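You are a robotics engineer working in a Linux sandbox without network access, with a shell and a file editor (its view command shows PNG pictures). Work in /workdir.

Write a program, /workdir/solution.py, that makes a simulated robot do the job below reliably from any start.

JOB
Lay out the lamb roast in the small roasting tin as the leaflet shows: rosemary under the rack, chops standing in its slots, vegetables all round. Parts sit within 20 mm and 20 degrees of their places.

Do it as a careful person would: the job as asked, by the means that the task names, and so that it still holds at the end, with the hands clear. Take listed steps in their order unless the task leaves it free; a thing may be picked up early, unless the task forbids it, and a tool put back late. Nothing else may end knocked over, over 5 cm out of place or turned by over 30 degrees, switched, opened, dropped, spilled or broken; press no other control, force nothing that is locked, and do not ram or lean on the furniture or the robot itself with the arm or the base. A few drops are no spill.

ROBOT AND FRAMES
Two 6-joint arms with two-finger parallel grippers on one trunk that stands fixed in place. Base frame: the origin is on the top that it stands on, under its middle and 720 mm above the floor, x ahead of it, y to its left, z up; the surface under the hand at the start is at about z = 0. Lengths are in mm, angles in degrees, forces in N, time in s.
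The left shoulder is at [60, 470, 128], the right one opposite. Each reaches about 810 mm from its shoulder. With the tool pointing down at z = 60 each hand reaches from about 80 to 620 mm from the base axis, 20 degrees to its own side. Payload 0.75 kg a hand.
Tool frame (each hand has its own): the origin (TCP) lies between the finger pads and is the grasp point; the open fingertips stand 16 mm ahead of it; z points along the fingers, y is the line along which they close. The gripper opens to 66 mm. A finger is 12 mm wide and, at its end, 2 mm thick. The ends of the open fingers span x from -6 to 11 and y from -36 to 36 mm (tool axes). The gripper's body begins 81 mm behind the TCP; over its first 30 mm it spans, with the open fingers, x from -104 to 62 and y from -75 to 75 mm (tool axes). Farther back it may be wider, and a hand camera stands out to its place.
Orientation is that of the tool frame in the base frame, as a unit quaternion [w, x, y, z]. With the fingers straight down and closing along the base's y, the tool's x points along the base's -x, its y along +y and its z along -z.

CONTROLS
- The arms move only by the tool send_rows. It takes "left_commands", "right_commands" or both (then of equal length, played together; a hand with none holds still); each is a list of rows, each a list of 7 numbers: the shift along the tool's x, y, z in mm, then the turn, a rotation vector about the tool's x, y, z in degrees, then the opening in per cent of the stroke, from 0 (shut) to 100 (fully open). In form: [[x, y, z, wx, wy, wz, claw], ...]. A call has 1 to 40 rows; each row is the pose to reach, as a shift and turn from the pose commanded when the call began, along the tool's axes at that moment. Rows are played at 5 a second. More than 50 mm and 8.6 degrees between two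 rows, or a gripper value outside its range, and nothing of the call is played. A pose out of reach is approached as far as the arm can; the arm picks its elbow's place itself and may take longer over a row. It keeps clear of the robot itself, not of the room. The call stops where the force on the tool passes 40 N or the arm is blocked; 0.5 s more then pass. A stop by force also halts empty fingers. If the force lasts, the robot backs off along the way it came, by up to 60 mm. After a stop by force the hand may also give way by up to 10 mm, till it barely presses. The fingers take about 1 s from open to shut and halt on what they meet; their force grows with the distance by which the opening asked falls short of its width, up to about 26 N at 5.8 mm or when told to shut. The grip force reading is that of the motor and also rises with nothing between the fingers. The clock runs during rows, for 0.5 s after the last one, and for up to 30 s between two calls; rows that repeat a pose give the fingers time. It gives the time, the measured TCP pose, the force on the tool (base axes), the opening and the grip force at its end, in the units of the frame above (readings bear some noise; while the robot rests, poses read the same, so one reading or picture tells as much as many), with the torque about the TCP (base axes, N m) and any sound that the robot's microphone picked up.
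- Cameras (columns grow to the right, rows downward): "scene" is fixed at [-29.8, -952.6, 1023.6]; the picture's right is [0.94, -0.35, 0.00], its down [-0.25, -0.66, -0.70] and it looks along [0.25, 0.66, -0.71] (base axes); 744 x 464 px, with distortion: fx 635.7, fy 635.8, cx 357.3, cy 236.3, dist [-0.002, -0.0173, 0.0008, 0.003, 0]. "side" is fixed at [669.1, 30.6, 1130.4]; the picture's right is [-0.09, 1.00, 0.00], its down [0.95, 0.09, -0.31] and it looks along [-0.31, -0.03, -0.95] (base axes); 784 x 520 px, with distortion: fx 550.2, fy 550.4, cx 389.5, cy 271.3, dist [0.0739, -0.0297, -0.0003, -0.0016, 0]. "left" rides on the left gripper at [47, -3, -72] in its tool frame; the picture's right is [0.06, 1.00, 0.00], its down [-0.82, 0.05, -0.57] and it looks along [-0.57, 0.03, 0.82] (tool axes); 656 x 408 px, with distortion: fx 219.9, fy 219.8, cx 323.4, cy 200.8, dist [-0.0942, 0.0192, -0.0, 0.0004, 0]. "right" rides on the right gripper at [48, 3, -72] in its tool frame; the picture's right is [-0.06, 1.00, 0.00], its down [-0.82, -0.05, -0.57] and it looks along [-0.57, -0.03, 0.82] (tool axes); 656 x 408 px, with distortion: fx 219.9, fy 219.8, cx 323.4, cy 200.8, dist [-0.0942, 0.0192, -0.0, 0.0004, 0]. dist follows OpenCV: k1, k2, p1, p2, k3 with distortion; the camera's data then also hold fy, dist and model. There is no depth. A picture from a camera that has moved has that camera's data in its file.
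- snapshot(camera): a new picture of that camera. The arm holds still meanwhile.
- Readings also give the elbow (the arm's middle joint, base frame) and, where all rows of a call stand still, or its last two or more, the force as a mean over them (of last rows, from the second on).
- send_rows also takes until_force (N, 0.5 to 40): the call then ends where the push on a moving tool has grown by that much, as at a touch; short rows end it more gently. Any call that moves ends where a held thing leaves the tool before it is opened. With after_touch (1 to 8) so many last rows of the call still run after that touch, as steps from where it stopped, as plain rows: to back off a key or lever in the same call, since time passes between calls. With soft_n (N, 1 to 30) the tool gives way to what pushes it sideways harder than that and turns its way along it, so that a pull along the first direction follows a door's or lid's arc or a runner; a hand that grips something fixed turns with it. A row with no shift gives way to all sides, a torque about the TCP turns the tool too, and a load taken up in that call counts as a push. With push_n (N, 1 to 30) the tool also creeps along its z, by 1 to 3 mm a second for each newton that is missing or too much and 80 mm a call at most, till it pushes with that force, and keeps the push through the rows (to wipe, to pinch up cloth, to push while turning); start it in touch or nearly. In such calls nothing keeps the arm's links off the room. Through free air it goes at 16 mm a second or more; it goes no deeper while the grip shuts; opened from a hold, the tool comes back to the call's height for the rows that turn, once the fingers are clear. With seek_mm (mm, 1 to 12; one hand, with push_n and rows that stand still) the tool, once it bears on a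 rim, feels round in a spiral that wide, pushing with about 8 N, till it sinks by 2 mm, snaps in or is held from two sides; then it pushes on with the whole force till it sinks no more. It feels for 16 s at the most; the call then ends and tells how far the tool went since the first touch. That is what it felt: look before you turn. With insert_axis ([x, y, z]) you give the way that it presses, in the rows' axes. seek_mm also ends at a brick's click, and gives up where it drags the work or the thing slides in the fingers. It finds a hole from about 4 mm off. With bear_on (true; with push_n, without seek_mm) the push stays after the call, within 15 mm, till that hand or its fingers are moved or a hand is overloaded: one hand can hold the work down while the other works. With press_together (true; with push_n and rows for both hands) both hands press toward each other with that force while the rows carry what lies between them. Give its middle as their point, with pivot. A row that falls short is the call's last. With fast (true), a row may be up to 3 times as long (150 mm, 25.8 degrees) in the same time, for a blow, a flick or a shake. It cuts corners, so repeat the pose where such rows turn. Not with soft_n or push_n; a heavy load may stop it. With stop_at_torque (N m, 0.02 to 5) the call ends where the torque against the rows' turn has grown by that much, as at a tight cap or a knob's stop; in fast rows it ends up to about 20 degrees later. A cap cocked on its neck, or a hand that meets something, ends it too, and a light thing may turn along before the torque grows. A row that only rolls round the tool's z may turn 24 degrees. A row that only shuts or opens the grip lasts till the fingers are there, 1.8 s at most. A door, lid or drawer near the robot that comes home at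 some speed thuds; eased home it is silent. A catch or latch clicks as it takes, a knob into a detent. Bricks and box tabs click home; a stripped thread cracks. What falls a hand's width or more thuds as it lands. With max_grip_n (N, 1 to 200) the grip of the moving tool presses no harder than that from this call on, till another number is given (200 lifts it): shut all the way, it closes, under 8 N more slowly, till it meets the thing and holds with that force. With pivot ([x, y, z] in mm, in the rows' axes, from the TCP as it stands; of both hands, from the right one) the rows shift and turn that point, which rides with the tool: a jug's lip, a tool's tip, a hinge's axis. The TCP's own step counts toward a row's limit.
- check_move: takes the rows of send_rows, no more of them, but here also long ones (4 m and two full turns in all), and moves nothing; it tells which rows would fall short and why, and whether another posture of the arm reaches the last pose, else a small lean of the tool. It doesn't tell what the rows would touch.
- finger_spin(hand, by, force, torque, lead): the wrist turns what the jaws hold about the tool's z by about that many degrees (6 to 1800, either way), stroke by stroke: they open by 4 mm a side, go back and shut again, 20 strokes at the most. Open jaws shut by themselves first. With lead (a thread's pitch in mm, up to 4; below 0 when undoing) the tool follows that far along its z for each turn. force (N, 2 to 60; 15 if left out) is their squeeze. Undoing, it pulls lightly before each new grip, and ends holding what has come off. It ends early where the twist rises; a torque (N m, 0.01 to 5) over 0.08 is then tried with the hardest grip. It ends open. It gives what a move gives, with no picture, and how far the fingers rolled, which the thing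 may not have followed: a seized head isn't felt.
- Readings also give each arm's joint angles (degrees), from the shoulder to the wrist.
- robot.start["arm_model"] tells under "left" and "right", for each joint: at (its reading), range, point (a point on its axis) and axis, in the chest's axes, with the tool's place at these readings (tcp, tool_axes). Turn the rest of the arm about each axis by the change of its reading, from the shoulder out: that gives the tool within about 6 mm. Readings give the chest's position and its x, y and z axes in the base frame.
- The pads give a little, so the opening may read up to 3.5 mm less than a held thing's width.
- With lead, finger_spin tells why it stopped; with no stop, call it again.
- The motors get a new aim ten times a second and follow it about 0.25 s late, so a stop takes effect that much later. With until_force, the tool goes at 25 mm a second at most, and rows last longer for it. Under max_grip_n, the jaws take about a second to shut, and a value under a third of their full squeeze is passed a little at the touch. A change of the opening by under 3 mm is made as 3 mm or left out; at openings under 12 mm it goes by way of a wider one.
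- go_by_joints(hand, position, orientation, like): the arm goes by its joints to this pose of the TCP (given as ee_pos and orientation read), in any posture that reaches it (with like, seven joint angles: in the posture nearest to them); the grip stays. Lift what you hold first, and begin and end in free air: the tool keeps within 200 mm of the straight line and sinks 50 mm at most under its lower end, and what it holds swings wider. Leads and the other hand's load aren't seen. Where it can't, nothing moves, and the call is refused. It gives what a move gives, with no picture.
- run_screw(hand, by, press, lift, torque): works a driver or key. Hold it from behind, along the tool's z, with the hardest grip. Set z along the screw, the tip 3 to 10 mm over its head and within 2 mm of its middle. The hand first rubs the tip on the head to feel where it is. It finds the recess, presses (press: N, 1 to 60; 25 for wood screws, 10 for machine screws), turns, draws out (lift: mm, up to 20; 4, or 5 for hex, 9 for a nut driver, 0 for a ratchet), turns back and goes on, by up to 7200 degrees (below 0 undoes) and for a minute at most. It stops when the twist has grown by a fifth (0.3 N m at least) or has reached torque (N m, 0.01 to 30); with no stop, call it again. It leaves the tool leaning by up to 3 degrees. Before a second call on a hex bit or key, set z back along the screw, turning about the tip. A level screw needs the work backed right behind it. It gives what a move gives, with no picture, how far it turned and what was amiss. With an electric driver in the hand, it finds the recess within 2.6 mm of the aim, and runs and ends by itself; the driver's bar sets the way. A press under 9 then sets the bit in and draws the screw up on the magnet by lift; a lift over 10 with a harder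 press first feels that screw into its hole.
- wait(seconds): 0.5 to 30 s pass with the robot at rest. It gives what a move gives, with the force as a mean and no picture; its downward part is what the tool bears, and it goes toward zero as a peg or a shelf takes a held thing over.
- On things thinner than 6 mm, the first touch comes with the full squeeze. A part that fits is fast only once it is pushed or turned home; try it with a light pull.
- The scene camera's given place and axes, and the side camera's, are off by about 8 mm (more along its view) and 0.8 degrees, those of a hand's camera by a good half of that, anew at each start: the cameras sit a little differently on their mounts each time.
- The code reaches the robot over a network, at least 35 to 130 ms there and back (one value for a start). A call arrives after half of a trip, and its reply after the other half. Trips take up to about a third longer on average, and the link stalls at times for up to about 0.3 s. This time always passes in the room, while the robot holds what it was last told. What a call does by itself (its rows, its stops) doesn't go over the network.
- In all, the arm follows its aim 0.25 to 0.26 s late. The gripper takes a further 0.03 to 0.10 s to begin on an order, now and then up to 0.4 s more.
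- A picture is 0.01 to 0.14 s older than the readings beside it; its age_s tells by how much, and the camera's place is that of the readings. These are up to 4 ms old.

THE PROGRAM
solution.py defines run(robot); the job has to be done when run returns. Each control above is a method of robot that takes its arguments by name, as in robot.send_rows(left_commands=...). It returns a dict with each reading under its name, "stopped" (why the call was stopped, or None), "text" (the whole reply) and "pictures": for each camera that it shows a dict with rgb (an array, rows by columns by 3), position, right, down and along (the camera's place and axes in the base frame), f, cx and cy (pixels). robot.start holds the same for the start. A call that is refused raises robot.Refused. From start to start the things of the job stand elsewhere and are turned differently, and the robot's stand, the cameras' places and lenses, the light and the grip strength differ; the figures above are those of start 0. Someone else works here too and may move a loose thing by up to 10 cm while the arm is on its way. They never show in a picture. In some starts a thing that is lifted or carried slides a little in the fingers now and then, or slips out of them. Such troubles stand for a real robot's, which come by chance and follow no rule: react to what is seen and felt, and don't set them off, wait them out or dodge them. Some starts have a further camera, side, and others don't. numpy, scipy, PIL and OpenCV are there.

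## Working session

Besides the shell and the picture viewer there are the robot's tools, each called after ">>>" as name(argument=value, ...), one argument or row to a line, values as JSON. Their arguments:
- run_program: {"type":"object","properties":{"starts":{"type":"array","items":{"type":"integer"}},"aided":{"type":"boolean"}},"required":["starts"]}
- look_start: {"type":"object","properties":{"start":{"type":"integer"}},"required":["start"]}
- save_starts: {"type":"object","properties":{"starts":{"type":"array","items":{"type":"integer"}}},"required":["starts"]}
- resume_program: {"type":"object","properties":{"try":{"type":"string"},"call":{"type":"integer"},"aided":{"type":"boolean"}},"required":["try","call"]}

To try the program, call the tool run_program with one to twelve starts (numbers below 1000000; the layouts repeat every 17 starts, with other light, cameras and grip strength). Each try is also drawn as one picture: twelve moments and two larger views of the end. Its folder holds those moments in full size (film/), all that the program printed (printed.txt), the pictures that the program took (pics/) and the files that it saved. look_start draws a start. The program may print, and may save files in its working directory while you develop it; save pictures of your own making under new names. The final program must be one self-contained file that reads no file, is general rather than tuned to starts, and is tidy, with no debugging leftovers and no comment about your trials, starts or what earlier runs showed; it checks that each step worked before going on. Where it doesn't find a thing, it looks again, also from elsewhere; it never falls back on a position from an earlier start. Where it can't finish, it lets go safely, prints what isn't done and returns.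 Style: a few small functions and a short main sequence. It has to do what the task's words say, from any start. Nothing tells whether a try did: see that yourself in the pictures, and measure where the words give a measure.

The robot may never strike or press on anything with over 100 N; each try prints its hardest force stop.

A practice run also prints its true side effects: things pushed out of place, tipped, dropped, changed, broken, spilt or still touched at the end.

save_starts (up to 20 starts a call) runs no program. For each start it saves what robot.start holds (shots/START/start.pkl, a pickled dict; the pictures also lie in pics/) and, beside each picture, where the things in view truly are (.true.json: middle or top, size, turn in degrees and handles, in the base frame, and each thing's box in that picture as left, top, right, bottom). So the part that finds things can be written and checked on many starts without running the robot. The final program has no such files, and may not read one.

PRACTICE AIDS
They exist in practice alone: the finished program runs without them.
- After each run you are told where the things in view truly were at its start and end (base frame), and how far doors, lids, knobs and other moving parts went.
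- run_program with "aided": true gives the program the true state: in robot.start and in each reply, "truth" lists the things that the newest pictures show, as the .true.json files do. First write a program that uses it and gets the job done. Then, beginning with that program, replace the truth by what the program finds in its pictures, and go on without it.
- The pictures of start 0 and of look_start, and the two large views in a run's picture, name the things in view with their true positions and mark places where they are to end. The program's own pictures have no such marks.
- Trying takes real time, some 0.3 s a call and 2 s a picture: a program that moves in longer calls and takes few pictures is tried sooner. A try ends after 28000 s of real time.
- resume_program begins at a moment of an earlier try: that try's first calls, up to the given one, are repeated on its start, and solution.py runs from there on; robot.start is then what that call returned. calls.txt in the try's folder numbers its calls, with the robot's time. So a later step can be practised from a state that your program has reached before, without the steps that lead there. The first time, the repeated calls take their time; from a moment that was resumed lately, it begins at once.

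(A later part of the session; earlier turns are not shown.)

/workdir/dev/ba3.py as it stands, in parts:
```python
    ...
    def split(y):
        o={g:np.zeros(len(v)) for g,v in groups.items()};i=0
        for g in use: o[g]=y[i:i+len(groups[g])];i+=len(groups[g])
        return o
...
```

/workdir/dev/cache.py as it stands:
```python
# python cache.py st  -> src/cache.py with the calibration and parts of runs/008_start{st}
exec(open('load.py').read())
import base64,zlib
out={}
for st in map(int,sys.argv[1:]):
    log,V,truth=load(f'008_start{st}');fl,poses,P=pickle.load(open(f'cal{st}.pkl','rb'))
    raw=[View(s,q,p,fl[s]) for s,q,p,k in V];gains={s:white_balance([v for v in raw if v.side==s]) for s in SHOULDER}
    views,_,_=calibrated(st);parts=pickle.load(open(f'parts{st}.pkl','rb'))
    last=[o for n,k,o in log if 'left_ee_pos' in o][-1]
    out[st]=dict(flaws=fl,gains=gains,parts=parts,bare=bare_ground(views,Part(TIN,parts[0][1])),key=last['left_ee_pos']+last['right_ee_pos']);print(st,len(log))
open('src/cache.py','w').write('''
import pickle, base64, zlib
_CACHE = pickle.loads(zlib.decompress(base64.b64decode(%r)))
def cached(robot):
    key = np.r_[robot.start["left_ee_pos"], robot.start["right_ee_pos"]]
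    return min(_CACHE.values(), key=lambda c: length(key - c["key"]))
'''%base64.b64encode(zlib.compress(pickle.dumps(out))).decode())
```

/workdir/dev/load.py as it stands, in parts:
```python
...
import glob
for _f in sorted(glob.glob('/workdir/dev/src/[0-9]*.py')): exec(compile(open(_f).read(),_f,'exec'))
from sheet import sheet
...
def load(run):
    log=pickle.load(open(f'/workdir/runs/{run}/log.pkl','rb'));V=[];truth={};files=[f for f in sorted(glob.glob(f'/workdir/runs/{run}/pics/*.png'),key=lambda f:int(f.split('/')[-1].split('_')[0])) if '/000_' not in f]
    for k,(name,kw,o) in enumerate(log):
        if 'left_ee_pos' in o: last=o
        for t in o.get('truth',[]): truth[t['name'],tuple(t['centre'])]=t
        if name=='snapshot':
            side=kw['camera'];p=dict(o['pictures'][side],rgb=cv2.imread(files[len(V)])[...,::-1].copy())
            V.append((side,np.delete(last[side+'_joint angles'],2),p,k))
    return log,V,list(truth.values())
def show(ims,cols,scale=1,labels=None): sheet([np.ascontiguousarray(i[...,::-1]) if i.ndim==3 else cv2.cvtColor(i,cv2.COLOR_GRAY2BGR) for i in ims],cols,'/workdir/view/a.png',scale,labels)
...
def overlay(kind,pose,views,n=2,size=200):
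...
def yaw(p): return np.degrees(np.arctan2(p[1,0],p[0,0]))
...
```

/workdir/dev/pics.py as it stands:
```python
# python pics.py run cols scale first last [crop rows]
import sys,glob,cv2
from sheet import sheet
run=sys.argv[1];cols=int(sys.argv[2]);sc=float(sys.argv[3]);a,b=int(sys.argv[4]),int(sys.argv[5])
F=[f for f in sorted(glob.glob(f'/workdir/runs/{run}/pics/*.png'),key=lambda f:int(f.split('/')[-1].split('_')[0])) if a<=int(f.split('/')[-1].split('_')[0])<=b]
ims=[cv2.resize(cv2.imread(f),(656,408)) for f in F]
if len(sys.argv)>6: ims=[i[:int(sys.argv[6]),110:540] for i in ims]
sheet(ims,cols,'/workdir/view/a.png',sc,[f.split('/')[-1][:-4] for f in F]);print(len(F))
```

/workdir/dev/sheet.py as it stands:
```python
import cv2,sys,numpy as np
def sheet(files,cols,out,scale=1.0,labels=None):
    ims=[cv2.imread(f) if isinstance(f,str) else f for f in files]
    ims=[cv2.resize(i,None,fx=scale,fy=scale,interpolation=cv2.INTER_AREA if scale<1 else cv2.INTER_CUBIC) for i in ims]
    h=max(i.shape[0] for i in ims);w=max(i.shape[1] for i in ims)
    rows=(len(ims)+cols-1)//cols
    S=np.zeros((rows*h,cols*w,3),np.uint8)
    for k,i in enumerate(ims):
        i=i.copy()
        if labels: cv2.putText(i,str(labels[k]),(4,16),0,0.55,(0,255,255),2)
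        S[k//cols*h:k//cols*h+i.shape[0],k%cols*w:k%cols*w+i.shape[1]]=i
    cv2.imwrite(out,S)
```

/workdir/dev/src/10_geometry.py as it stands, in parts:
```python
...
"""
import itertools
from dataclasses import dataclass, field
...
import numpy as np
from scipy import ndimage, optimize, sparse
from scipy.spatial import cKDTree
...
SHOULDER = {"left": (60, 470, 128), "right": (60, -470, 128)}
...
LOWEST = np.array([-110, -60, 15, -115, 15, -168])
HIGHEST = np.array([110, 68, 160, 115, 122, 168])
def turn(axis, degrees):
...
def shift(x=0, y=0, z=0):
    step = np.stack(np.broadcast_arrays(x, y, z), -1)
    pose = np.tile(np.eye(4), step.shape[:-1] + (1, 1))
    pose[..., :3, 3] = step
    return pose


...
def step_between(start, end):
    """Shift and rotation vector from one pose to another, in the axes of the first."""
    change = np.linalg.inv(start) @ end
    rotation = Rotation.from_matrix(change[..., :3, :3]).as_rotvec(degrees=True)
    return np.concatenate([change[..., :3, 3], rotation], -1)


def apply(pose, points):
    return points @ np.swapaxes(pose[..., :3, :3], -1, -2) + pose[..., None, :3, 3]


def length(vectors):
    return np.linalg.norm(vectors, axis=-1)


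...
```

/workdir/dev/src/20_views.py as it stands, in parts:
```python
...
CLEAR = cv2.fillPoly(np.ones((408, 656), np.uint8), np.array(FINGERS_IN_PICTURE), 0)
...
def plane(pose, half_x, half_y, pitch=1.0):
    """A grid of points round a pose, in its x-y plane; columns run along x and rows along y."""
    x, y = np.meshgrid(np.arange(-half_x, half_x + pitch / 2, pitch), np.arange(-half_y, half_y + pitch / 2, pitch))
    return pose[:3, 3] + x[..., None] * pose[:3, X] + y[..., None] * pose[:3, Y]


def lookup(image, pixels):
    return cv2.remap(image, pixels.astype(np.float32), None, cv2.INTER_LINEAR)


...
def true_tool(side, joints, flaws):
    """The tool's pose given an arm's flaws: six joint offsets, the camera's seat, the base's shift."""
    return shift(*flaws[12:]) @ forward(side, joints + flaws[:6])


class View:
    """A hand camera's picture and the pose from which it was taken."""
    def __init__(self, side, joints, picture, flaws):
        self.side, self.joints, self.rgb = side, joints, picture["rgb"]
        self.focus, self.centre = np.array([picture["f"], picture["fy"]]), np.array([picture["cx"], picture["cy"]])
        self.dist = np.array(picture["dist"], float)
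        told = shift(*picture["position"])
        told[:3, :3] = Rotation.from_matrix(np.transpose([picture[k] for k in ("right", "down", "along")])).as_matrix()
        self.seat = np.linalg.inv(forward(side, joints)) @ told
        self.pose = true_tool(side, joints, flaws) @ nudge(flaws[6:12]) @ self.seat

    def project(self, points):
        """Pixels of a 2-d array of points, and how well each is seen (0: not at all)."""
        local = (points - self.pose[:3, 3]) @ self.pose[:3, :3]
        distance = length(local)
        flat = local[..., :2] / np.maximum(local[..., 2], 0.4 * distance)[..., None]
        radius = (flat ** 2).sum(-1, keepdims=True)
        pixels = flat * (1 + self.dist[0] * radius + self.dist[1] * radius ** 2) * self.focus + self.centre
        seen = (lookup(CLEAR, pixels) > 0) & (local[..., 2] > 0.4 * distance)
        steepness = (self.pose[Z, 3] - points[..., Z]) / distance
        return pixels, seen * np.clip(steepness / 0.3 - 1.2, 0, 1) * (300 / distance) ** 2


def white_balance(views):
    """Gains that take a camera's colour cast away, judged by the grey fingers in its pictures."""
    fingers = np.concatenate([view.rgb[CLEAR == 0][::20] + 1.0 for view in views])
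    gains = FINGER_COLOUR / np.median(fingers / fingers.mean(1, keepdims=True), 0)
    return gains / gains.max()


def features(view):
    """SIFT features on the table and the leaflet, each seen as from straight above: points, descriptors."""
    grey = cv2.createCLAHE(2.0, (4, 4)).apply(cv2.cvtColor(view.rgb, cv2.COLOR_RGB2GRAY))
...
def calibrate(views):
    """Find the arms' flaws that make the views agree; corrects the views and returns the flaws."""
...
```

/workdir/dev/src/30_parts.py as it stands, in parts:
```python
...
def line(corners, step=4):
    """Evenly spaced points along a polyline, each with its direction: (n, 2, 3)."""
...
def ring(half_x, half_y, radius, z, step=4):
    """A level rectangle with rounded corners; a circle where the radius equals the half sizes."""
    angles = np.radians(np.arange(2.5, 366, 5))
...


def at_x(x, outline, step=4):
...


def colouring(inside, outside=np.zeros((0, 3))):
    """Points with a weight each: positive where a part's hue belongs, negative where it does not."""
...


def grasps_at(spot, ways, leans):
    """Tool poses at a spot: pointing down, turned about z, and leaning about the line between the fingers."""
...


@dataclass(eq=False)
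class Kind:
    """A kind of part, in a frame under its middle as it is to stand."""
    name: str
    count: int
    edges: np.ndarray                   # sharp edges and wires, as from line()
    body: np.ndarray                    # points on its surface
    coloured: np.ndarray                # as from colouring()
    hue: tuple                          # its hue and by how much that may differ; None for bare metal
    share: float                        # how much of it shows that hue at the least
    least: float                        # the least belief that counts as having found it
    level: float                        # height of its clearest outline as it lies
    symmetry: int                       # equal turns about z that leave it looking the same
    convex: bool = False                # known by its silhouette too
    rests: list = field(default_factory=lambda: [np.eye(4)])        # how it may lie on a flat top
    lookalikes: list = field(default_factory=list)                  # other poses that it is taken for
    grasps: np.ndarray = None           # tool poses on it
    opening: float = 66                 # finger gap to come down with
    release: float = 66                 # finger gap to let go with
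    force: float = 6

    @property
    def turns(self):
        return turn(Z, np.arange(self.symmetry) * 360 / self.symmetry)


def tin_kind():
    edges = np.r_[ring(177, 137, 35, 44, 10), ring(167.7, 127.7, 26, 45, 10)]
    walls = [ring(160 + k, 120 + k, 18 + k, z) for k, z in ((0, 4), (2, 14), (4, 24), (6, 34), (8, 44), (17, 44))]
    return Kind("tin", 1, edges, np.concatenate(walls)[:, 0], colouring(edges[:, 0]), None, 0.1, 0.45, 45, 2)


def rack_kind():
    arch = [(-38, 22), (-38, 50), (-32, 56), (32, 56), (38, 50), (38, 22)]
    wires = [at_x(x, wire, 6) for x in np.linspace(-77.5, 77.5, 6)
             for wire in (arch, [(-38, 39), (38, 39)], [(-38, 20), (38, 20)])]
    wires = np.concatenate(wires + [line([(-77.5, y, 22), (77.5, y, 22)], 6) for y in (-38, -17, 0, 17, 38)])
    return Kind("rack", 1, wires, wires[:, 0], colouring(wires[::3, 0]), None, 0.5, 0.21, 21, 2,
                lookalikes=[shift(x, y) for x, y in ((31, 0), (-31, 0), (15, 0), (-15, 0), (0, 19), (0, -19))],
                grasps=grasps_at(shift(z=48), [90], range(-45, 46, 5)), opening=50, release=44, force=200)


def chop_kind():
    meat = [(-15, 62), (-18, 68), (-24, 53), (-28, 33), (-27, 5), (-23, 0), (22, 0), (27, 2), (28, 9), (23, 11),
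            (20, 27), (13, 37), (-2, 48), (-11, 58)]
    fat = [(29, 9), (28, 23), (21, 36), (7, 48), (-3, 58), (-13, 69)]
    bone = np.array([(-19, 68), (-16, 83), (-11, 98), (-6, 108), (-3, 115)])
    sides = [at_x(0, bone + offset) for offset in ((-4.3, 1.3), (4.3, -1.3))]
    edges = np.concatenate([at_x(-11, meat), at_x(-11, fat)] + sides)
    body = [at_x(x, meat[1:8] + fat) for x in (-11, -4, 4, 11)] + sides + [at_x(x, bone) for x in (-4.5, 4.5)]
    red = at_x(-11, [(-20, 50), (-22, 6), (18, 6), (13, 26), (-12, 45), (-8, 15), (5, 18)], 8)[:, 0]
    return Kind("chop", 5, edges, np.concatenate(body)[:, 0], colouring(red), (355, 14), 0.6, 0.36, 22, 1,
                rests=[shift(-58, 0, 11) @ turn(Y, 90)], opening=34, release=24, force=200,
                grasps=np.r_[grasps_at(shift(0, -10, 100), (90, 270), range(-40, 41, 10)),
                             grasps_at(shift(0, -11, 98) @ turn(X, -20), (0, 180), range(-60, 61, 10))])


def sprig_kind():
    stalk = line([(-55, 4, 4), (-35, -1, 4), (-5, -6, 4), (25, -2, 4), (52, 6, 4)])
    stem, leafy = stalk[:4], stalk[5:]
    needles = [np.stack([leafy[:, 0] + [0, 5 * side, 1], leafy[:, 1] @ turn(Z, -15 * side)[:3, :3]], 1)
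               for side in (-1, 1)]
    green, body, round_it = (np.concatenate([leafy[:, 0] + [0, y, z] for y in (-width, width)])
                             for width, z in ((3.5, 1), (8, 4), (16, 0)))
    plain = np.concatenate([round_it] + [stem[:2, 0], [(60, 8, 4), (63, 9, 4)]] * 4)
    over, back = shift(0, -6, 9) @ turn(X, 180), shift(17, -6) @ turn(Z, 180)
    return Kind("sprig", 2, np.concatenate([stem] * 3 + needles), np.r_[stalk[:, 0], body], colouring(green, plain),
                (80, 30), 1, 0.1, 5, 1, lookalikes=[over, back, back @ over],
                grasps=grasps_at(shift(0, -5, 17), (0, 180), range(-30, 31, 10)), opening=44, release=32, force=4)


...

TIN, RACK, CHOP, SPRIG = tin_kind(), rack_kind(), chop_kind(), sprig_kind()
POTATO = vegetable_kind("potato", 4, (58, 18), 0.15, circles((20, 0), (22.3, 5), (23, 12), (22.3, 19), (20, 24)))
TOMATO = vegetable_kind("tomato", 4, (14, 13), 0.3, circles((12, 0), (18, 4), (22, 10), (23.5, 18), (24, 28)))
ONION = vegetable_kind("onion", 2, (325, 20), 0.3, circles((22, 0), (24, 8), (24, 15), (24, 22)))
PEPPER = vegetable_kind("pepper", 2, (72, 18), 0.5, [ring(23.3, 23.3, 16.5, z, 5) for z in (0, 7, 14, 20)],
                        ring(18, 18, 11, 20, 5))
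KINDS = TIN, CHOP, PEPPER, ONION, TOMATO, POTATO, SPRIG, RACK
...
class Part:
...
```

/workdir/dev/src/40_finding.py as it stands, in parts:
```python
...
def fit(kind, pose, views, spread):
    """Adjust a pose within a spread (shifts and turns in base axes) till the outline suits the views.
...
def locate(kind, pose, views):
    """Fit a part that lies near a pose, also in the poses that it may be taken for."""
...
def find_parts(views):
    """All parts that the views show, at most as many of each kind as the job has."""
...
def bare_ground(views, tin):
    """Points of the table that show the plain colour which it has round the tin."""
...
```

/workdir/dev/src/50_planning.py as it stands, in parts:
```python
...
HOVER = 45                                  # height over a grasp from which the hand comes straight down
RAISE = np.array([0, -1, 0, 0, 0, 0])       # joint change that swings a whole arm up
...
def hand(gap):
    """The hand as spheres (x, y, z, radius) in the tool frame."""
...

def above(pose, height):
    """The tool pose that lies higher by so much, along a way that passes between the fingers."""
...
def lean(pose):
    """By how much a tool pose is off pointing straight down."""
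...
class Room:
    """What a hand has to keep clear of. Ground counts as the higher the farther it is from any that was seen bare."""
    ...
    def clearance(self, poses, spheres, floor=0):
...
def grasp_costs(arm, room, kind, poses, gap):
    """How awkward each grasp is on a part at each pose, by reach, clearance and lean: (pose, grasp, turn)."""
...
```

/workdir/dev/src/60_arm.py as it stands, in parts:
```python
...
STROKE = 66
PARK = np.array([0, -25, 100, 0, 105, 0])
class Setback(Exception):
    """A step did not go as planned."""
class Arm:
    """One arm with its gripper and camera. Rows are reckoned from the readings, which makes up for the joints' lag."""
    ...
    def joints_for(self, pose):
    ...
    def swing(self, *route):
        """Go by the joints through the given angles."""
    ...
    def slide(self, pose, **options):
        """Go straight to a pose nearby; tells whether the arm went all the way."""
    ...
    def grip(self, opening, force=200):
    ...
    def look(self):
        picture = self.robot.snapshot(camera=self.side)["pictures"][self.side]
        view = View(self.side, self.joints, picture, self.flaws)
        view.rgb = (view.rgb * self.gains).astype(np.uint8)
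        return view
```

View /workdir/view/a.png

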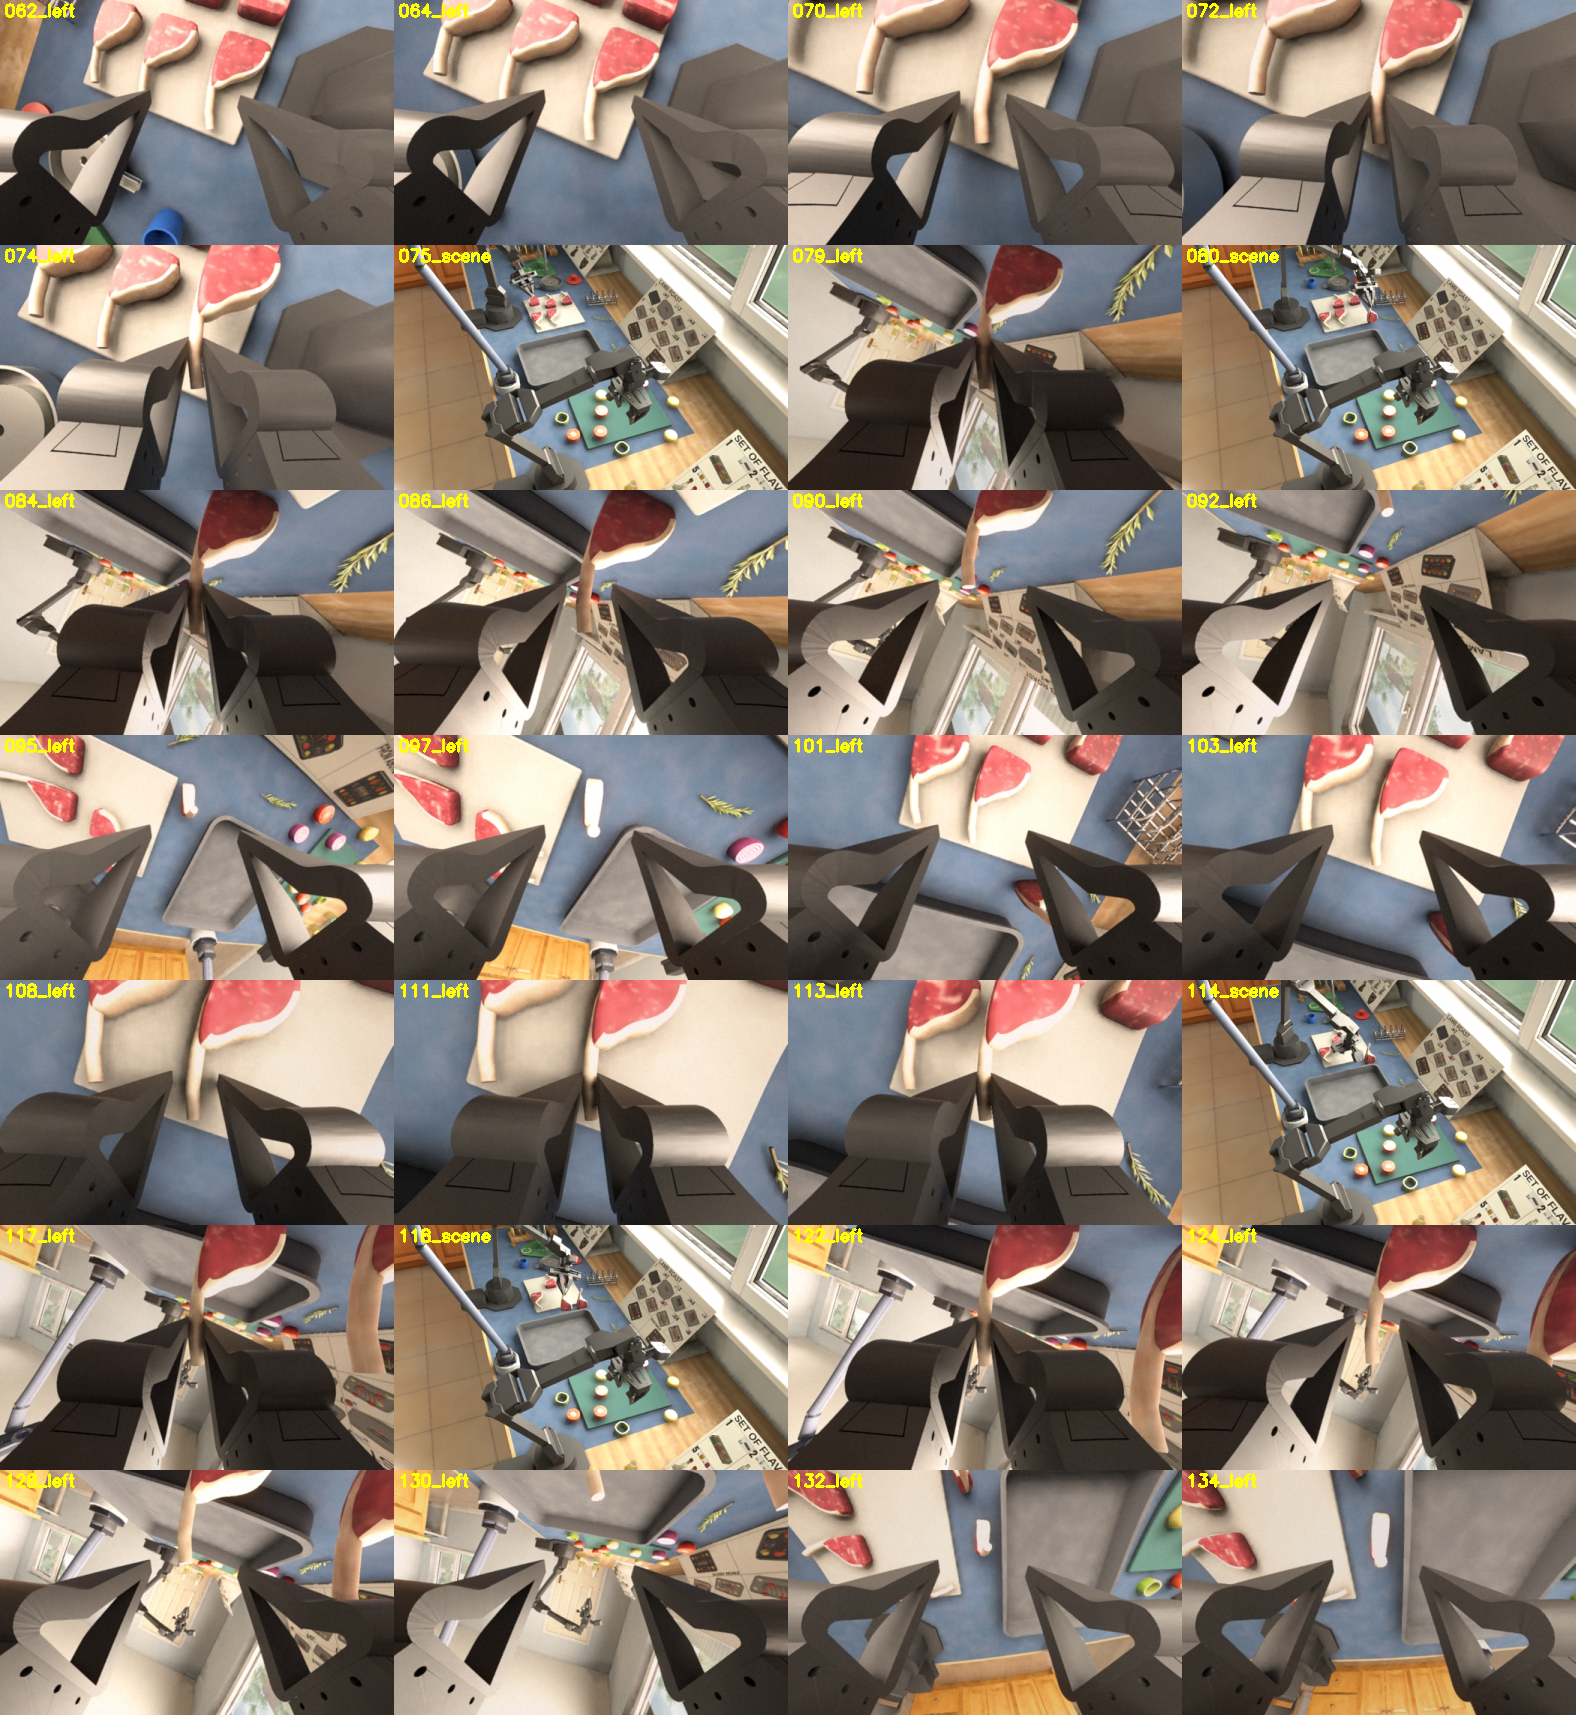

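```bash
cd /workdir/dev
python - <<'E'
p='/workdir/dev/src/30_parts.py';s=open(p).read()
a=s.index('def chop_kind');b=s.index('def sprig_kind')
s=s[:a]+'''def chop_kinds():
    """A chop lying on either face, and one standing on its foot: they look different and are taken differently."""
    meat = [(-15, 62), (-18, 68), (-24, 53), (-28, 33), (-27, 5), (-23, 0), (22, 0), (27, 2), (28, 9), (23, 11),
            (20, 27), (13, 37), (-2, 48), (-11, 58)]
    fat = [(29, 9), (28, 23), (21, 36), (7, 48), (-3, 58), (-13, 69)]
    bone = np.array([(-19, 68), (-16, 83), (-11, 98), (-6, 108), (-3, 115)])
    edgewise, flatwise = [at_x(0, bone + offset) for offset in ((-4.3, 1.3), (4.3, -1.3))], [at_x(x, bone) for x in (-4.6, 4.6)]
    tip = ring(4.6, 4.6, 4.6, 115, 2) + [[0, -3, 0], [0, 0, 0]]
    body = np.concatenate([at_x(x, meat[1:8] + fat) for x in (-11, -4, 4, 11)] + edgewise + flatwise)[:, 0]
    red = colouring(at_x(-11, [(-20, 50), (-22, 6), (18, 6), (13, 26), (-12, 45), (-8, 15), (5, 18)], 8)[:, 0])
    across_bone = shift(0, -11, 98) @ turn(X, -20)
    lying = Kind("chop", 5, np.concatenate([at_x(-11, meat), at_x(-11, fat)] + edgewise), body, red, (355, 14), 0.6, 0.36,
                 22, 1, rests=[shift(-58, 0, 11) @ turn(Y, 90)], opening=34, release=30, force=200,
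                 grasps=grasps_at(across_bone, (0, 180), [-60, -50, -40, -30, 30, 40, 50, 60]) @ shift(z=-7))
    edges = np.concatenate([at_x(x, wire) for x in (-11, 11) for wire in (fat, fat, meat[1:9])] + flatwise + edgewise + [tip])
    standing = Kind("chop", 5, edges, body, colouring(edges[:, 0]), None, 0.1, 0.2, 45, 1, opening=40, release=18, force=200,
                    grasps=np.r_[grasps_at(shift(0, -10, 100), (90, 270), range(-40, 41, 10)),
                                 grasps_at(across_bone, (0, 180), range(-40, 41, 10))])
    return lying, standing


'''+s[b:]
s=s.replace('TIN, RACK, CHOP, SPRIG = tin_kind(), rack_kind(), chop_kind(), sprig_kind()','TIN, RACK, SPRIG = tin_kind(), rack_kind(), sprig_kind()\nCHOP, STANDING_CHOP = chop_kinds()')
open(p,'w').write(s)
p='/workdir/dev/load.py';s=open(p).read()
s=s.replace("V.append((side,np.delete(last[side+'_joint angles'],2),p,k))","V.append((side,np.delete(last.get(side+'_joint angles',[0]*7),2),p,k))")
open(p,'w').write(s)
E
cat > t.py <<'E'
exec(open('load.py').read());exec(open('src/cache.py').read())
c=_CACHE[0];log,V,truth=load('010_start0');vs={}
names=[f.split('/')[-1][:3] for f in sorted(glob.glob('/workdir/runs/010_start0/pics/*.png'))]
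for n,(s,q,p,k) in zip(names,V):
    if s!='scene': v=View(s,q,p,c['flaws'][s]);v.rgb=(v.rgb*c['gains'][s]).astype('u1');vs[int(n)]=v
ims=[]
tp=c['parts'][0][1];print('tin',tp[:3,3],yaw(tp))
for ks,(x,y,a) in (((95,97),(419,256,-70)),((132,134),(318,230,-99))):
  for flip in (0,180):
    pose=shift(x,y+3,0)@turn(Z,a+flip)
    for sel in (ks,ks[:1],ks[1:]):
        views=[vs[k] for k in sel];p=fit(STANDING_CHOP,pose,views,(5,5,1,0,0,6));p=fit(STANDING_CHOP,p.pose,views,(2,2,1,0,0,3));print(sel,flip,p.pose[:3,3],yaw(p.pose),p.belief)
        if len(sel)==2: ims+=overlay(STANDING_CHOP,p.pose,views,2,380)
show(ims,4)
E
python t.py
```

```text
tin [254.61  64.14   3.01] 1.1400111191121176
(95, 97) 0 [415.5  260.73   1.26] -67.78982257238131 0.4087193855219378
(95,) 0 [416.25 260.32   0.14] -66.35514453785346 0.3639797276402656
(97,) 0 [415.06 260.87   0.71] -68.28352001583407 0.4401783368983651
(95, 97) 180 [417.45 261.92  -3.07] 114.59500423474087 0.38181325666145416
(95,) 180 [418.4  261.92  -1.9 ] 120.72085773762215 0.2443908813856585
(97,) 180 [412.06 259.31  -2.23] 113.41570189520584 0.44269377780335406
(132, 134) 0 [314.03 233.42   1.16] -96.65972036128397 0.408221255195978
(132,) 0 [314.47 233.23   0.55] -96.36049809225861 0.37287975701591847
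(134,) 0 [313.68 233.54   1.  ] -96.686521355993 0.4273657956879807
(132, 134) 180 [315.98 233.84  -2.41] 84.64067528346948 0.3759217750540483
(132,) 180 [326.11 233.16  -0.72] 91.13822974859005 0.3006352791966142
(134,) 180 [315.48 233.74  -2.56] 83.9520161469238 0.47536587498654326
```

View /workdir/view/a.png

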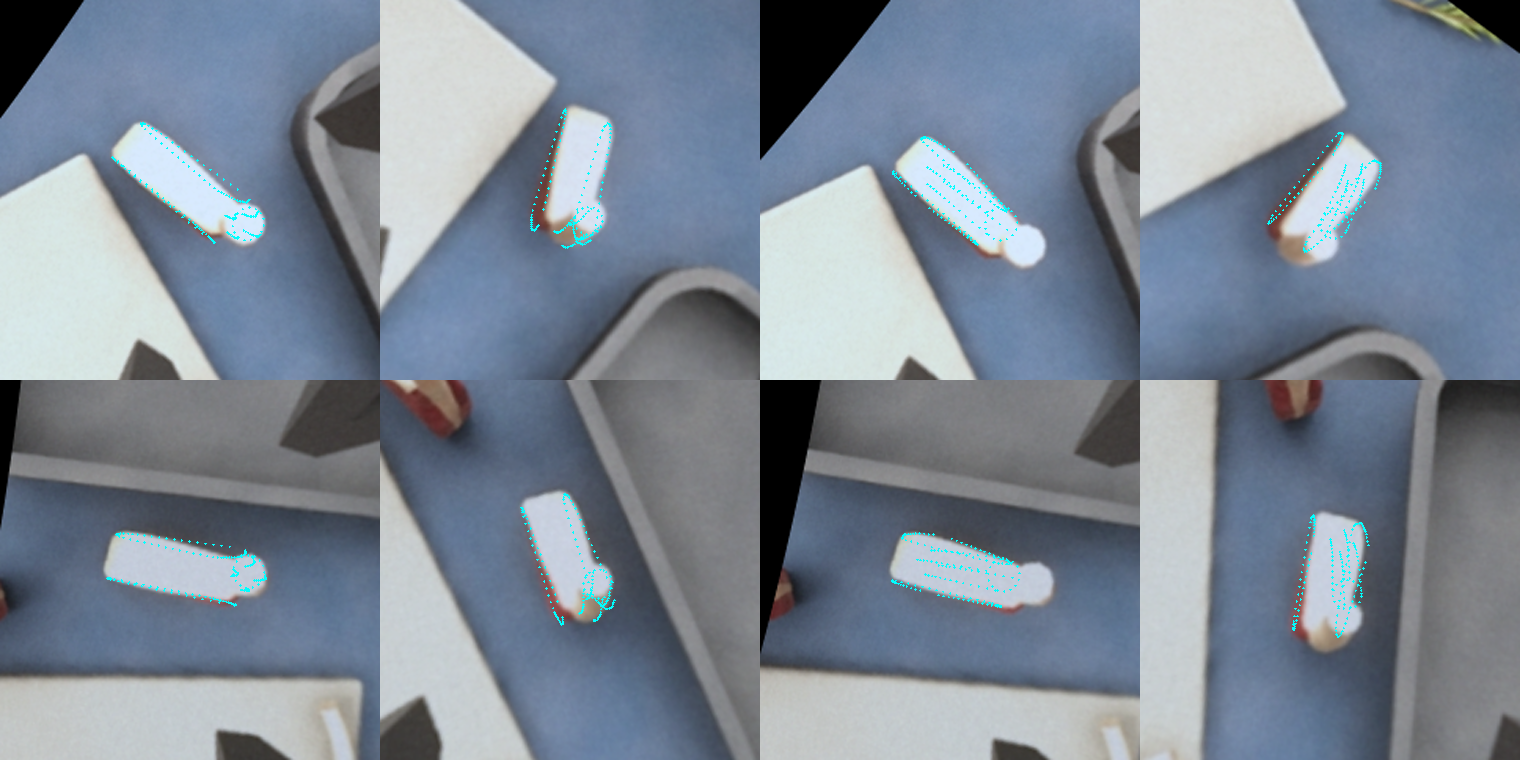

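```bash
cd /workdir/dev; python - <<'E'
p='/workdir/dev/src/30_parts.py';s=open(p).read()
s=s.replace("tip = ring(4.6, 4.6, 4.6, 115, 2) + [[0, -3, 0], [0, 0, 0]]","tip = ring(5, 5, 5, 116, 1.5) + [[0, -3, 0], [0, 0, 0]]")
s=s.replace("""    edges = np.concatenate([at_x(x, wire) for x in (-11, 11) for wire in (fat, fat, meat[1:9])] + flatwise + edgewise + [tip])
""","""    tapering = [line([(side * min(10.7, 15.5 - z / 8), y, z) for y, z in wire]) for side in (-1, 1) for wire in (fat, fat, meat[1:9])]
    edges = np.concatenate(tapering + flatwise + edgewise + [tip, line([(-9, 29, 18), (9, 29, 18)], 2)])
""")
open(p,'w').write(s)

p='/workdir/dev/src/20_views.py';s=open(p).read()
s=s.replace('''self.side, self.joints, self.rgb = side, joints, picture["rgb"]''','''self.side, self.joints, self.rgb, self.clear = side, joints, picture["rgb"], CLEAR''')
s=s.replace("seen = (lookup(CLEAR, pixels) > 0)","seen = (lookup(self.clear, pixels) > 0)")
s=s.replace('''* (300 / distance) ** 2

''','''* (300 / distance) ** 2

    def without(self, bodies):
        """The same view, blind where convex bodies (each an array of points) are in the way."""
        view = copy.copy(self)
        view.clear = self.clear.copy()
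        for points in bodies:
            pixels = np.clip(self.project(points[None])[0][0], -2000, 2000)
            cv2.fillConvexPoly(view.clear, cv2.convexHull(pixels.astype(np.int32)), 0)
        return view

''')
open(p,'w').write(s)
p='/workdir/dev/src/10_geometry.py';s=open(p).read()
s=s.replace('import itertools','import copy\nimport itertools').replace('from scipy import ndimage, optimize, sparse','from scipy import ndimage')
open(p,'w').write(s)

p='/workdir/dev/src/50_planning.py';s=open(p).read()
a=s.index('@dataclass\nclass Move')
s=s[:a]+'''@dataclass
class Move:
    arm: object
    part: Part
    take: np.ndarray        # the tool's pose in the frame of the part as it lies
    target: np.ndarray      # where the part is to be set down
    put: np.ndarray         # the tool's pose in that frame
    cost: float


def relay_spots(kind, room, bare):
    """Poses on bare ground between the arms at which a part can be set down on its way."""
    spots = np.random.permutation(bare[(np.abs(bare[:, Y]) < 380) & (bare[:, X] < 560)])[:900]
    poses = shift(*spots.T) @ turn(Z, np.random.uniform(0, 360, len(spots)))
    points = apply(poses, kind.body[::3])
    free = (room.things.query(points)[0].min(1) > 12) & (cKDTree(bare[:, :2]).query(points[..., :2])[0].max(1) < 8)
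    return poses[free][:200 if kind.symmetry < 4 else 60]


def plan_move(arms, room, bare, part, goal):
    """The best way to bring a part to its goal, or else to a spot from which it can be brought there."""
    def costs(kind, poses, gap):
        return np.array([grasp_costs(arm, room, kind, poses, gap) for arm in arms])

    kind, upright = part.kind, STANDING_CHOP if part.kind is CHOP else part.kind
    take, put = costs(kind, part.pose[None], kind.opening), costs(kind, goal[None], kind.release)
    targets, onward = goal[None], np.array([0 if kind is upright else np.inf])
    if (take.min(-1) + put.min(-1) + onward).min() > 4:
        spots = relay_spots(kind, room, bare)
        second_leg = costs(upright, spots, upright.opening).min(-1) + costs(upright, goal[None], upright.release).min(-1)
        targets, onward = np.r_[targets, spots], np.r_[onward, 4 + second_leg.min((0, 2))]
        put = np.concatenate([put, costs(kind, spots, kind.release)], 1)
    total = take.min(-1) + put.min(-1) + onward[:, None]
    arm, target, grasp = np.unravel_index(total.argmin(), total.shape)
    take, put = (kind.turns[table[grasp].argmin()] @ kind.grasps[grasp] for table in (take[arm, 0], put[arm, target]))
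    return Move(arms[arm], part, take, targets[target], put, total.min())


def lifted(arm, pose, height):
    """Joint angles that hold the tool so much above a pose: straight up as far as the arm reaches, then swung up."""
    rises = np.linspace(0, height, 9)
    joints = arm.joints_for(above(pose, rises[:, None]))
    reached = max(0, np.cumprod(np.all((joints > LOWEST + 2) & (joints < HIGHEST - 2), -1)).sum() - 1)
    radius = length((pose[:3, 3] - SHOULDER[arm.side])[:2])
    return np.clip(joints[reached] + RAISE * np.degrees((height - rises[reached]) / max(radius, 250)), LOWEST, HIGHEST)


def plan_route(arm, room, end, spheres):
    """Joint angles to pass on the way to an end: the hand rises no more than it needs to clear everything."""
    def cost(route):
        path = np.concatenate([np.linspace(a, b, count) for a, b, count in zip(route, route[1:], (5, 30, 5))])
        clear = room.clearance(true_tool(arm.side, path, arm.flaws), spheres)
        return np.exp((25 - clear) / 6).mean() + np.abs(np.diff(route, axis=0)).max(1).sum() / 300

    ups = [[lifted(arm, true_tool(arm.side, joints, arm.flaws), height) for height in (0, 40, 80, 130, 200)]
           + [np.clip(joints + 30 * RAISE, LOWEST, HIGHEST)] for joints in (arm.joints, end)]
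    return min(([arm.joints, first, second, end] for first, second in itertools.product(*ups)), key=cost)[1:]


'''
open(p,'w').write(s)
p='/workdir/dev/src/60_arm.py';s=open(p).read()
s=s.replace('''        return view
''','''        if self.gap < 60:
            view.clear = CLEAR * (np.arange(len(CLEAR)) < 145)[:, None].astype(np.uint8)
        return view
''')
open(p,'w').write(s)
E
cat > src/70_job.py <<'E'
# ---------------------------------------------------------------- the job

SURVEY = np.array([[54, 28, 46, 9, 100, 128], [31, 37, 29, 5, 116, 77], [55, 7, 76, 6, 111, -74], [68, -18, 114, -42, 64, -80],
                   [50, 9, 81, -38, 102, -110], [19, -23, 114, -27, 66, -150], [-15, 17, 63, 5, 95, 138], [-34, 15, 67, 10, 83, 152],
                   [-44, -30, 113, 3, 85, 93], [-22, -21, 108, 2, 112, -18]])
FLOOR = shift(z=2.5)
LAYOUT = ([(SPRIG, FLOOR @ shift(0, y)) for y in (-14, 16)] + [(RACK, FLOOR)]
          + [(STANDING_CHOP, shift(x, 0, 24.5)) for x in (62, 31, 0, -31, -62)]
          + [(POTATO, FLOOR @ shift(x, y)) for x in (-122, 122) for y in (-80, 80)]
          + [(TOMATO, FLOOR @ shift(x, y)) for x in (-61, 61) for y in (-80, 80)]
          + [(PEPPER, FLOOR @ shift(0, y) @ turn(Z, 45)) for y in (-80, 80)]
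          + [(ONION, FLOOR @ shift(x, 0)) for x in (-122, 122)])
LOOKOUT = 120


def survey(arms):
    views = []
    arms[1].swing(PARK)
    for arm in arms:
        for joints in SURVEY:
            arm.swing(joints)
            views.append(arm.look())
        arm.swing(PARK)
    flaws = calibrate(views)
    for arm in arms:
        own = [view for view in views if view.side == arm.side]
        arm.flaws, arm.gains = flaws[arm.side], white_balance(own)
        for view in own:
            view.rgb = (view.rgb * arm.gains).astype(np.uint8)
    parts = find_parts(views)
    return Table(arms, parts, bare_ground(views, parts[0]))


class Table:
    def __init__(self, arms, parts, bare):
        self.arms, self.parts, self.tin = arms, parts, parts[0]
        self.tin.pose = min(self.tin.pose @ TIN.turns, key=lambda pose: min(length((pose @ shift(0, -80))[:3, 3] - at) for at in SHOULDER.values()))
        self.bare = bare
        self.seen = np.concatenate([bare, plane(self.tin.pose, 160, 120, 8).reshape(-1, 3)] + [part.points for part in parts])

    def room(self, without=None):
        return Room([part for part in self.parts if part is not without], self.seen)

    def all(self, kind):
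        return [part for part in self.parts if part.kind.name == kind.name]

    def goal(self, kind, place):
        return (self.all(RACK)[0] if kind is STANDING_CHOP else self.tin).pose @ place

    def sits(self, part, kind, place):
        steps = step_between(self.goal(kind, place), part.pose @ kind.turns)
        return part.kind is kind and np.any((length(steps[:, :3]) < 10) & (length(steps[:, 3:]) < 13))

    def open_places(self):
        return [(kind, place) for kind, place in LAYOUT if not any(self.sits(part, kind, place) for part in self.parts)]

    def loose(self, kind):
        return [part for part in self.all(kind) if not any(self.sits(part, *entry) for entry in LAYOUT)]

    def travel(self, arm, joints, held=None):
        for other in self.arms:
            if other is not arm and np.abs(other.joints - PARK).max() > 8:
                other.swing(*plan_route(other, self.room(), PARK, hand(other.gap)))
        spheres = hand(arm.gap)
        if held:
            load = apply(np.linalg.inv(arm.pose), held.points[::max(1, len(held.points) // 40)])
            spheres = np.r_[spheres, np.c_[load, np.zeros(len(load))]]
        arm.swing(*plan_route(arm, self.room(held), joints, spheres))


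def refresh(part, views):
    found = locate(part.kind, part.pose, views)
    log("  see", part.kind.name, "%.2f" % found.belief, step_between(part.pose, found.pose))
    if found.belief < 0.7 * part.kind.least:
        raise Setback(f"the {part.kind.name} is not where it was")
    part.pose = found.pose


def descend(arm, pose, overshoot):
    for height in 25, 12:
        arm.slide(above(pose, height))
    log("  near", step_between(above(pose, 12), arm.pose))
    touched = not arm.slide(above(pose, -overshoot), until_force=6)
    log("  down", touched, step_between(pose, arm.pose))


def pick(table, move):
    arm, part = move.arm, move.part
    arm.grip(STROKE)
    table.travel(arm, lifted(arm, part.pose @ move.take, LOOKOUT))
    views = [arm.look()]
    arm.swing(arm.joints_for(above(part.pose @ move.take, HOVER)))
    refresh(part, views + [arm.look()])
    arm.grip(part.kind.opening)
    descend(arm, part.pose @ move.take, 0)
    arm.grip(0, part.kind.force)
    hold = np.linalg.inv(arm.pose) @ part.pose
    log("  gap", arm.gap, arm.reading[arm.side + "_grasp_force"])
    arm.slide(above(arm.pose, HOVER))
    part.pose = arm.pose @ hold
    return hold


def put(table, move, hold):
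    arm, part = move.arm, move.part
    grasp = move.put @ np.linalg.inv(move.take) @ np.linalg.inv(hold)
    table.travel(arm, lifted(arm, move.target @ grasp, LOOKOUT), part)
    arm.look()
    arm.swing(arm.joints_for(above(move.target @ grasp, HOVER)))
    arm.look()
    log("  gap", arm.gap)
    descend(arm, move.target @ grasp, 4)
    arm.grip(part.kind.release)
    part.pose = arm.pose @ np.linalg.inv(grasp)
    if part.kind is CHOP:
        part.kind = STANDING_CHOP
    part.pose = move.target
    arm.slide(above(arm.pose, HOVER))
    arm.grip(STROKE)
    views = [arm.look()]
    arm.swing(lifted(arm, arm.pose, 60))
    refresh(part, views + [arm.look()])


def run(robot):
    arms = [Arm(robot, side) for side in SHOULDER]
    table = survey(arms)
    for _ in range(45):
        places = [(kind, place) for kind, place in table.open_places() if table.loose(kind)]
        if not places:
            break
        kind, place = places[0]
        goal = table.goal(kind, place)
        parts = table.loose(kind)
        parts = [part for part in parts if part.kind is STANDING_CHOP] or parts
        move = min((plan_move(arms, table.room(part), table.bare, part, goal) for part in parts), key=lambda move: move.cost)
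        log(kind.name, move.arm.side, "%.1f" % move.cost, move.part.middle, "->", move.target[:3, 3], "lean %.0f %.0f" % (lean(move.part.pose @ move.take), lean(move.target @ move.put)))
        try:
            put(table, move, pick(table, move))
        except Setback as setback:
            print(setback)
    for arm in arms:
        table.travel(arm, PARK)
E
cat > src/debug.py <<'E'


import pickle as _pickle, time as _time, traceback as _tb
np.set_printoptions(precision=1, suppress=True, linewidth=200)
_LINES = []
def log(*a):
    _LINES.append("%d " % len(_LOG.log) + " ".join(str(x) for x in a))
class _Log:
    def __init__(s, robot):
        s.r = robot; s.start = robot.start; s.Refused = robot.Refused; s.log = [("start", {}, s.strip(robot.start))]
    def strip(s, o):
        return {k: ({c: {a: b for a, b in p.items() if a != "rgb"} for c, p in v.items()} if k == "pictures" else v) for k, v in o.items()}
    def __getattr__(s, name):
        def call(**kw):
            o = getattr(s.r, name)(**kw); s.log.append((name, kw, s.strip(o))); return o
        return call
_run = run
_STATE = {}
_table_init = Table.__init__
def _init(self, arms, parts, bare):
    _table_init(self, arms, parts, bare); _STATE["table"] = self
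    _STATE["dump"] = dict(flaws={a.side: a.flaws for a in arms}, gains={a.side: a.gains for a in arms}, bare=bare, first=[(p.kind.name, p.pose, p.belief) for p in parts])
Table.__init__ = _init
if "cached" in globals():
    def survey(arms):
        c = cached(arms[0].robot); K = {k.name: k for k in KINDS}
        for a in arms: a.flaws, a.gains = c["flaws"][a.side], c["gains"][a.side]
        return Table(arms, [Part(K[n], p, b) for n, p, b in c["parts"]], c["bare"])
def run(robot):
    global _LOG
    _LOG = r = _Log(robot); t = _time.process_time()
    try: _run(r)
    except Exception: print(_tb.format_exc()[-900:])
    finally:
        if _STATE: _pickle.dump(dict(_STATE["dump"], last=[(p.kind.name, p.pose, p.belief) for p in _STATE["table"].parts]), open("state.pkl", "wb"))
        _pickle.dump(r.log, open("log.pkl", "wb")); open("lines.txt", "w").write("\n".join(_LINES) + "\n"); print("calls", len(r.log), "cpu", round(_time.process_time() - t))
E
python t.py | grep -v 180; sed -i "s#\[0-9\]\*.py'))#[0-9]*.py'))#" load.py; python build.py 10_geometry 20_views 30_parts 40_finding 50_planning 60_arm 70_job cache debug
```

```text
tin [254.61  64.14   3.01] 1.1400111191121176
(95, 97) 0 [416.66 261.65   2.9 ] -67.94258530197625 0.3871351536785742
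(95,) 0 [416.85 260.68   1.63] -66.25669164075666 0.3081350367892051
(97,) 0 [416.49 261.7    2.95] -68.14485926940606 0.4267996271562525
(132, 134) 0 [315.15 233.61   3.37] -97.12207922275356 0.35761001877932863
(132,) 0 [314.96 233.08   1.43] -96.21385025021601 0.3020424431412054
(134,) 0 [315.12 234.3    3.84] -98.55511863076822 0.39126109175063983
```

>>> resume_program(
  try="008_start0",
  call=45,
  aided=true,
)

```text
start 0: the program ran to its end; ended at 1460 s after 895 calls; force stops 2, the hardest at 49 N; side effects: none; picture: runs/011_start0/film.png
truly, at the start (base frame, mm): small roasting tin middle [254.0, 62.0, 23.0], turned 0.0 degrees; long rosemary sprig middle [533.0, 291.0, 5.0], turned -33.0 degrees; long rosemary sprig middle [511.0, 57.0, 5.0], turned -77.0 degrees; wire chop rack middle [588.0, 428.0, 29.0], turned 168.0 degrees; lamb chop middle [231.0, 502.0, 23.0], turned -13.0 degrees; lamb chop middle [321.0, 505.0, 23.0], turned -15.0 degrees; lamb chop middle [407.0, 503.0, 23.0], turned -12.0 degrees; lamb chop middle [230.0, 352.0, 23.0], turned 167.0 degrees; lamb chop middle [307.0, 351.0, 23.0], turned 164.0 degrees; potato round middle [433.0, -231.0, 24.0], turned -164.0 degrees; potato round middle [333.0, -192.0, 24.0], turned -52.0 degrees; potato round middle [588.0, -310.0, 12.0], turned -166.0 degrees; potato round middle [499.0, -442.0, 12.0], turned -177.0 degrees; tomato half middle [301.0, -270.0, 26.0], turned -93.0 degrees; tomato half middle [262.0, -353.0, 26.0], turned 82.0 degrees; tomato half middle [171.0, -325.0, 14.0], turned 4.0 degrees
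truly, at the end (base frame, mm): small roasting tin middle [259.0, 60.0, 23.0], turned 1.0 degrees; long rosemary sprig middle [262.0, 48.0, 9.0], turned -179.0 degrees; long rosemary sprig middle [259.0, 80.0, 9.0], turned -175.0 degrees; wire chop rack middle [300.0, 58.0, 33.0], turned 177.0 degrees; lamb chop middle [299.0, 66.0, 82.0], turned 177.0 degrees; lamb chop middle [271.0, 57.0, 82.0], turned 178.0 degrees; lamb chop middle [240.0, 54.0, 82.0], turned 178.0 degrees; lamb chop middle [380.0, 23.0, 71.0], turned -1.0 degrees; lamb chop middle [316.0, 164.0, 39.0], turned 84.0 degrees; potato round middle [384.0, -13.0, 16.0], turned -89.0 degrees; potato round middle [150.0, 132.0, 16.0], turned -155.0 degrees; potato round middle [588.0, -310.0, 12.0], turned -166.0 degrees; potato round middle [84.0, -120.0, 12.0], turned 37.0 degrees; tomato half middle [314.0, -14.0, 18.0], turned -70.0 degrees; tomato half middle [194.0, 143.0, 18.0], turned -156.0 degrees; tomato half middle [321.0, 124.0, 48.0], turned 137.0 degrees
the potato is not where it was
the potato is not where it was
the potato is not where it was
the potato is not where it was
the tomato is not where it was
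the onion is not where it was
calls 896 cpu 83
```

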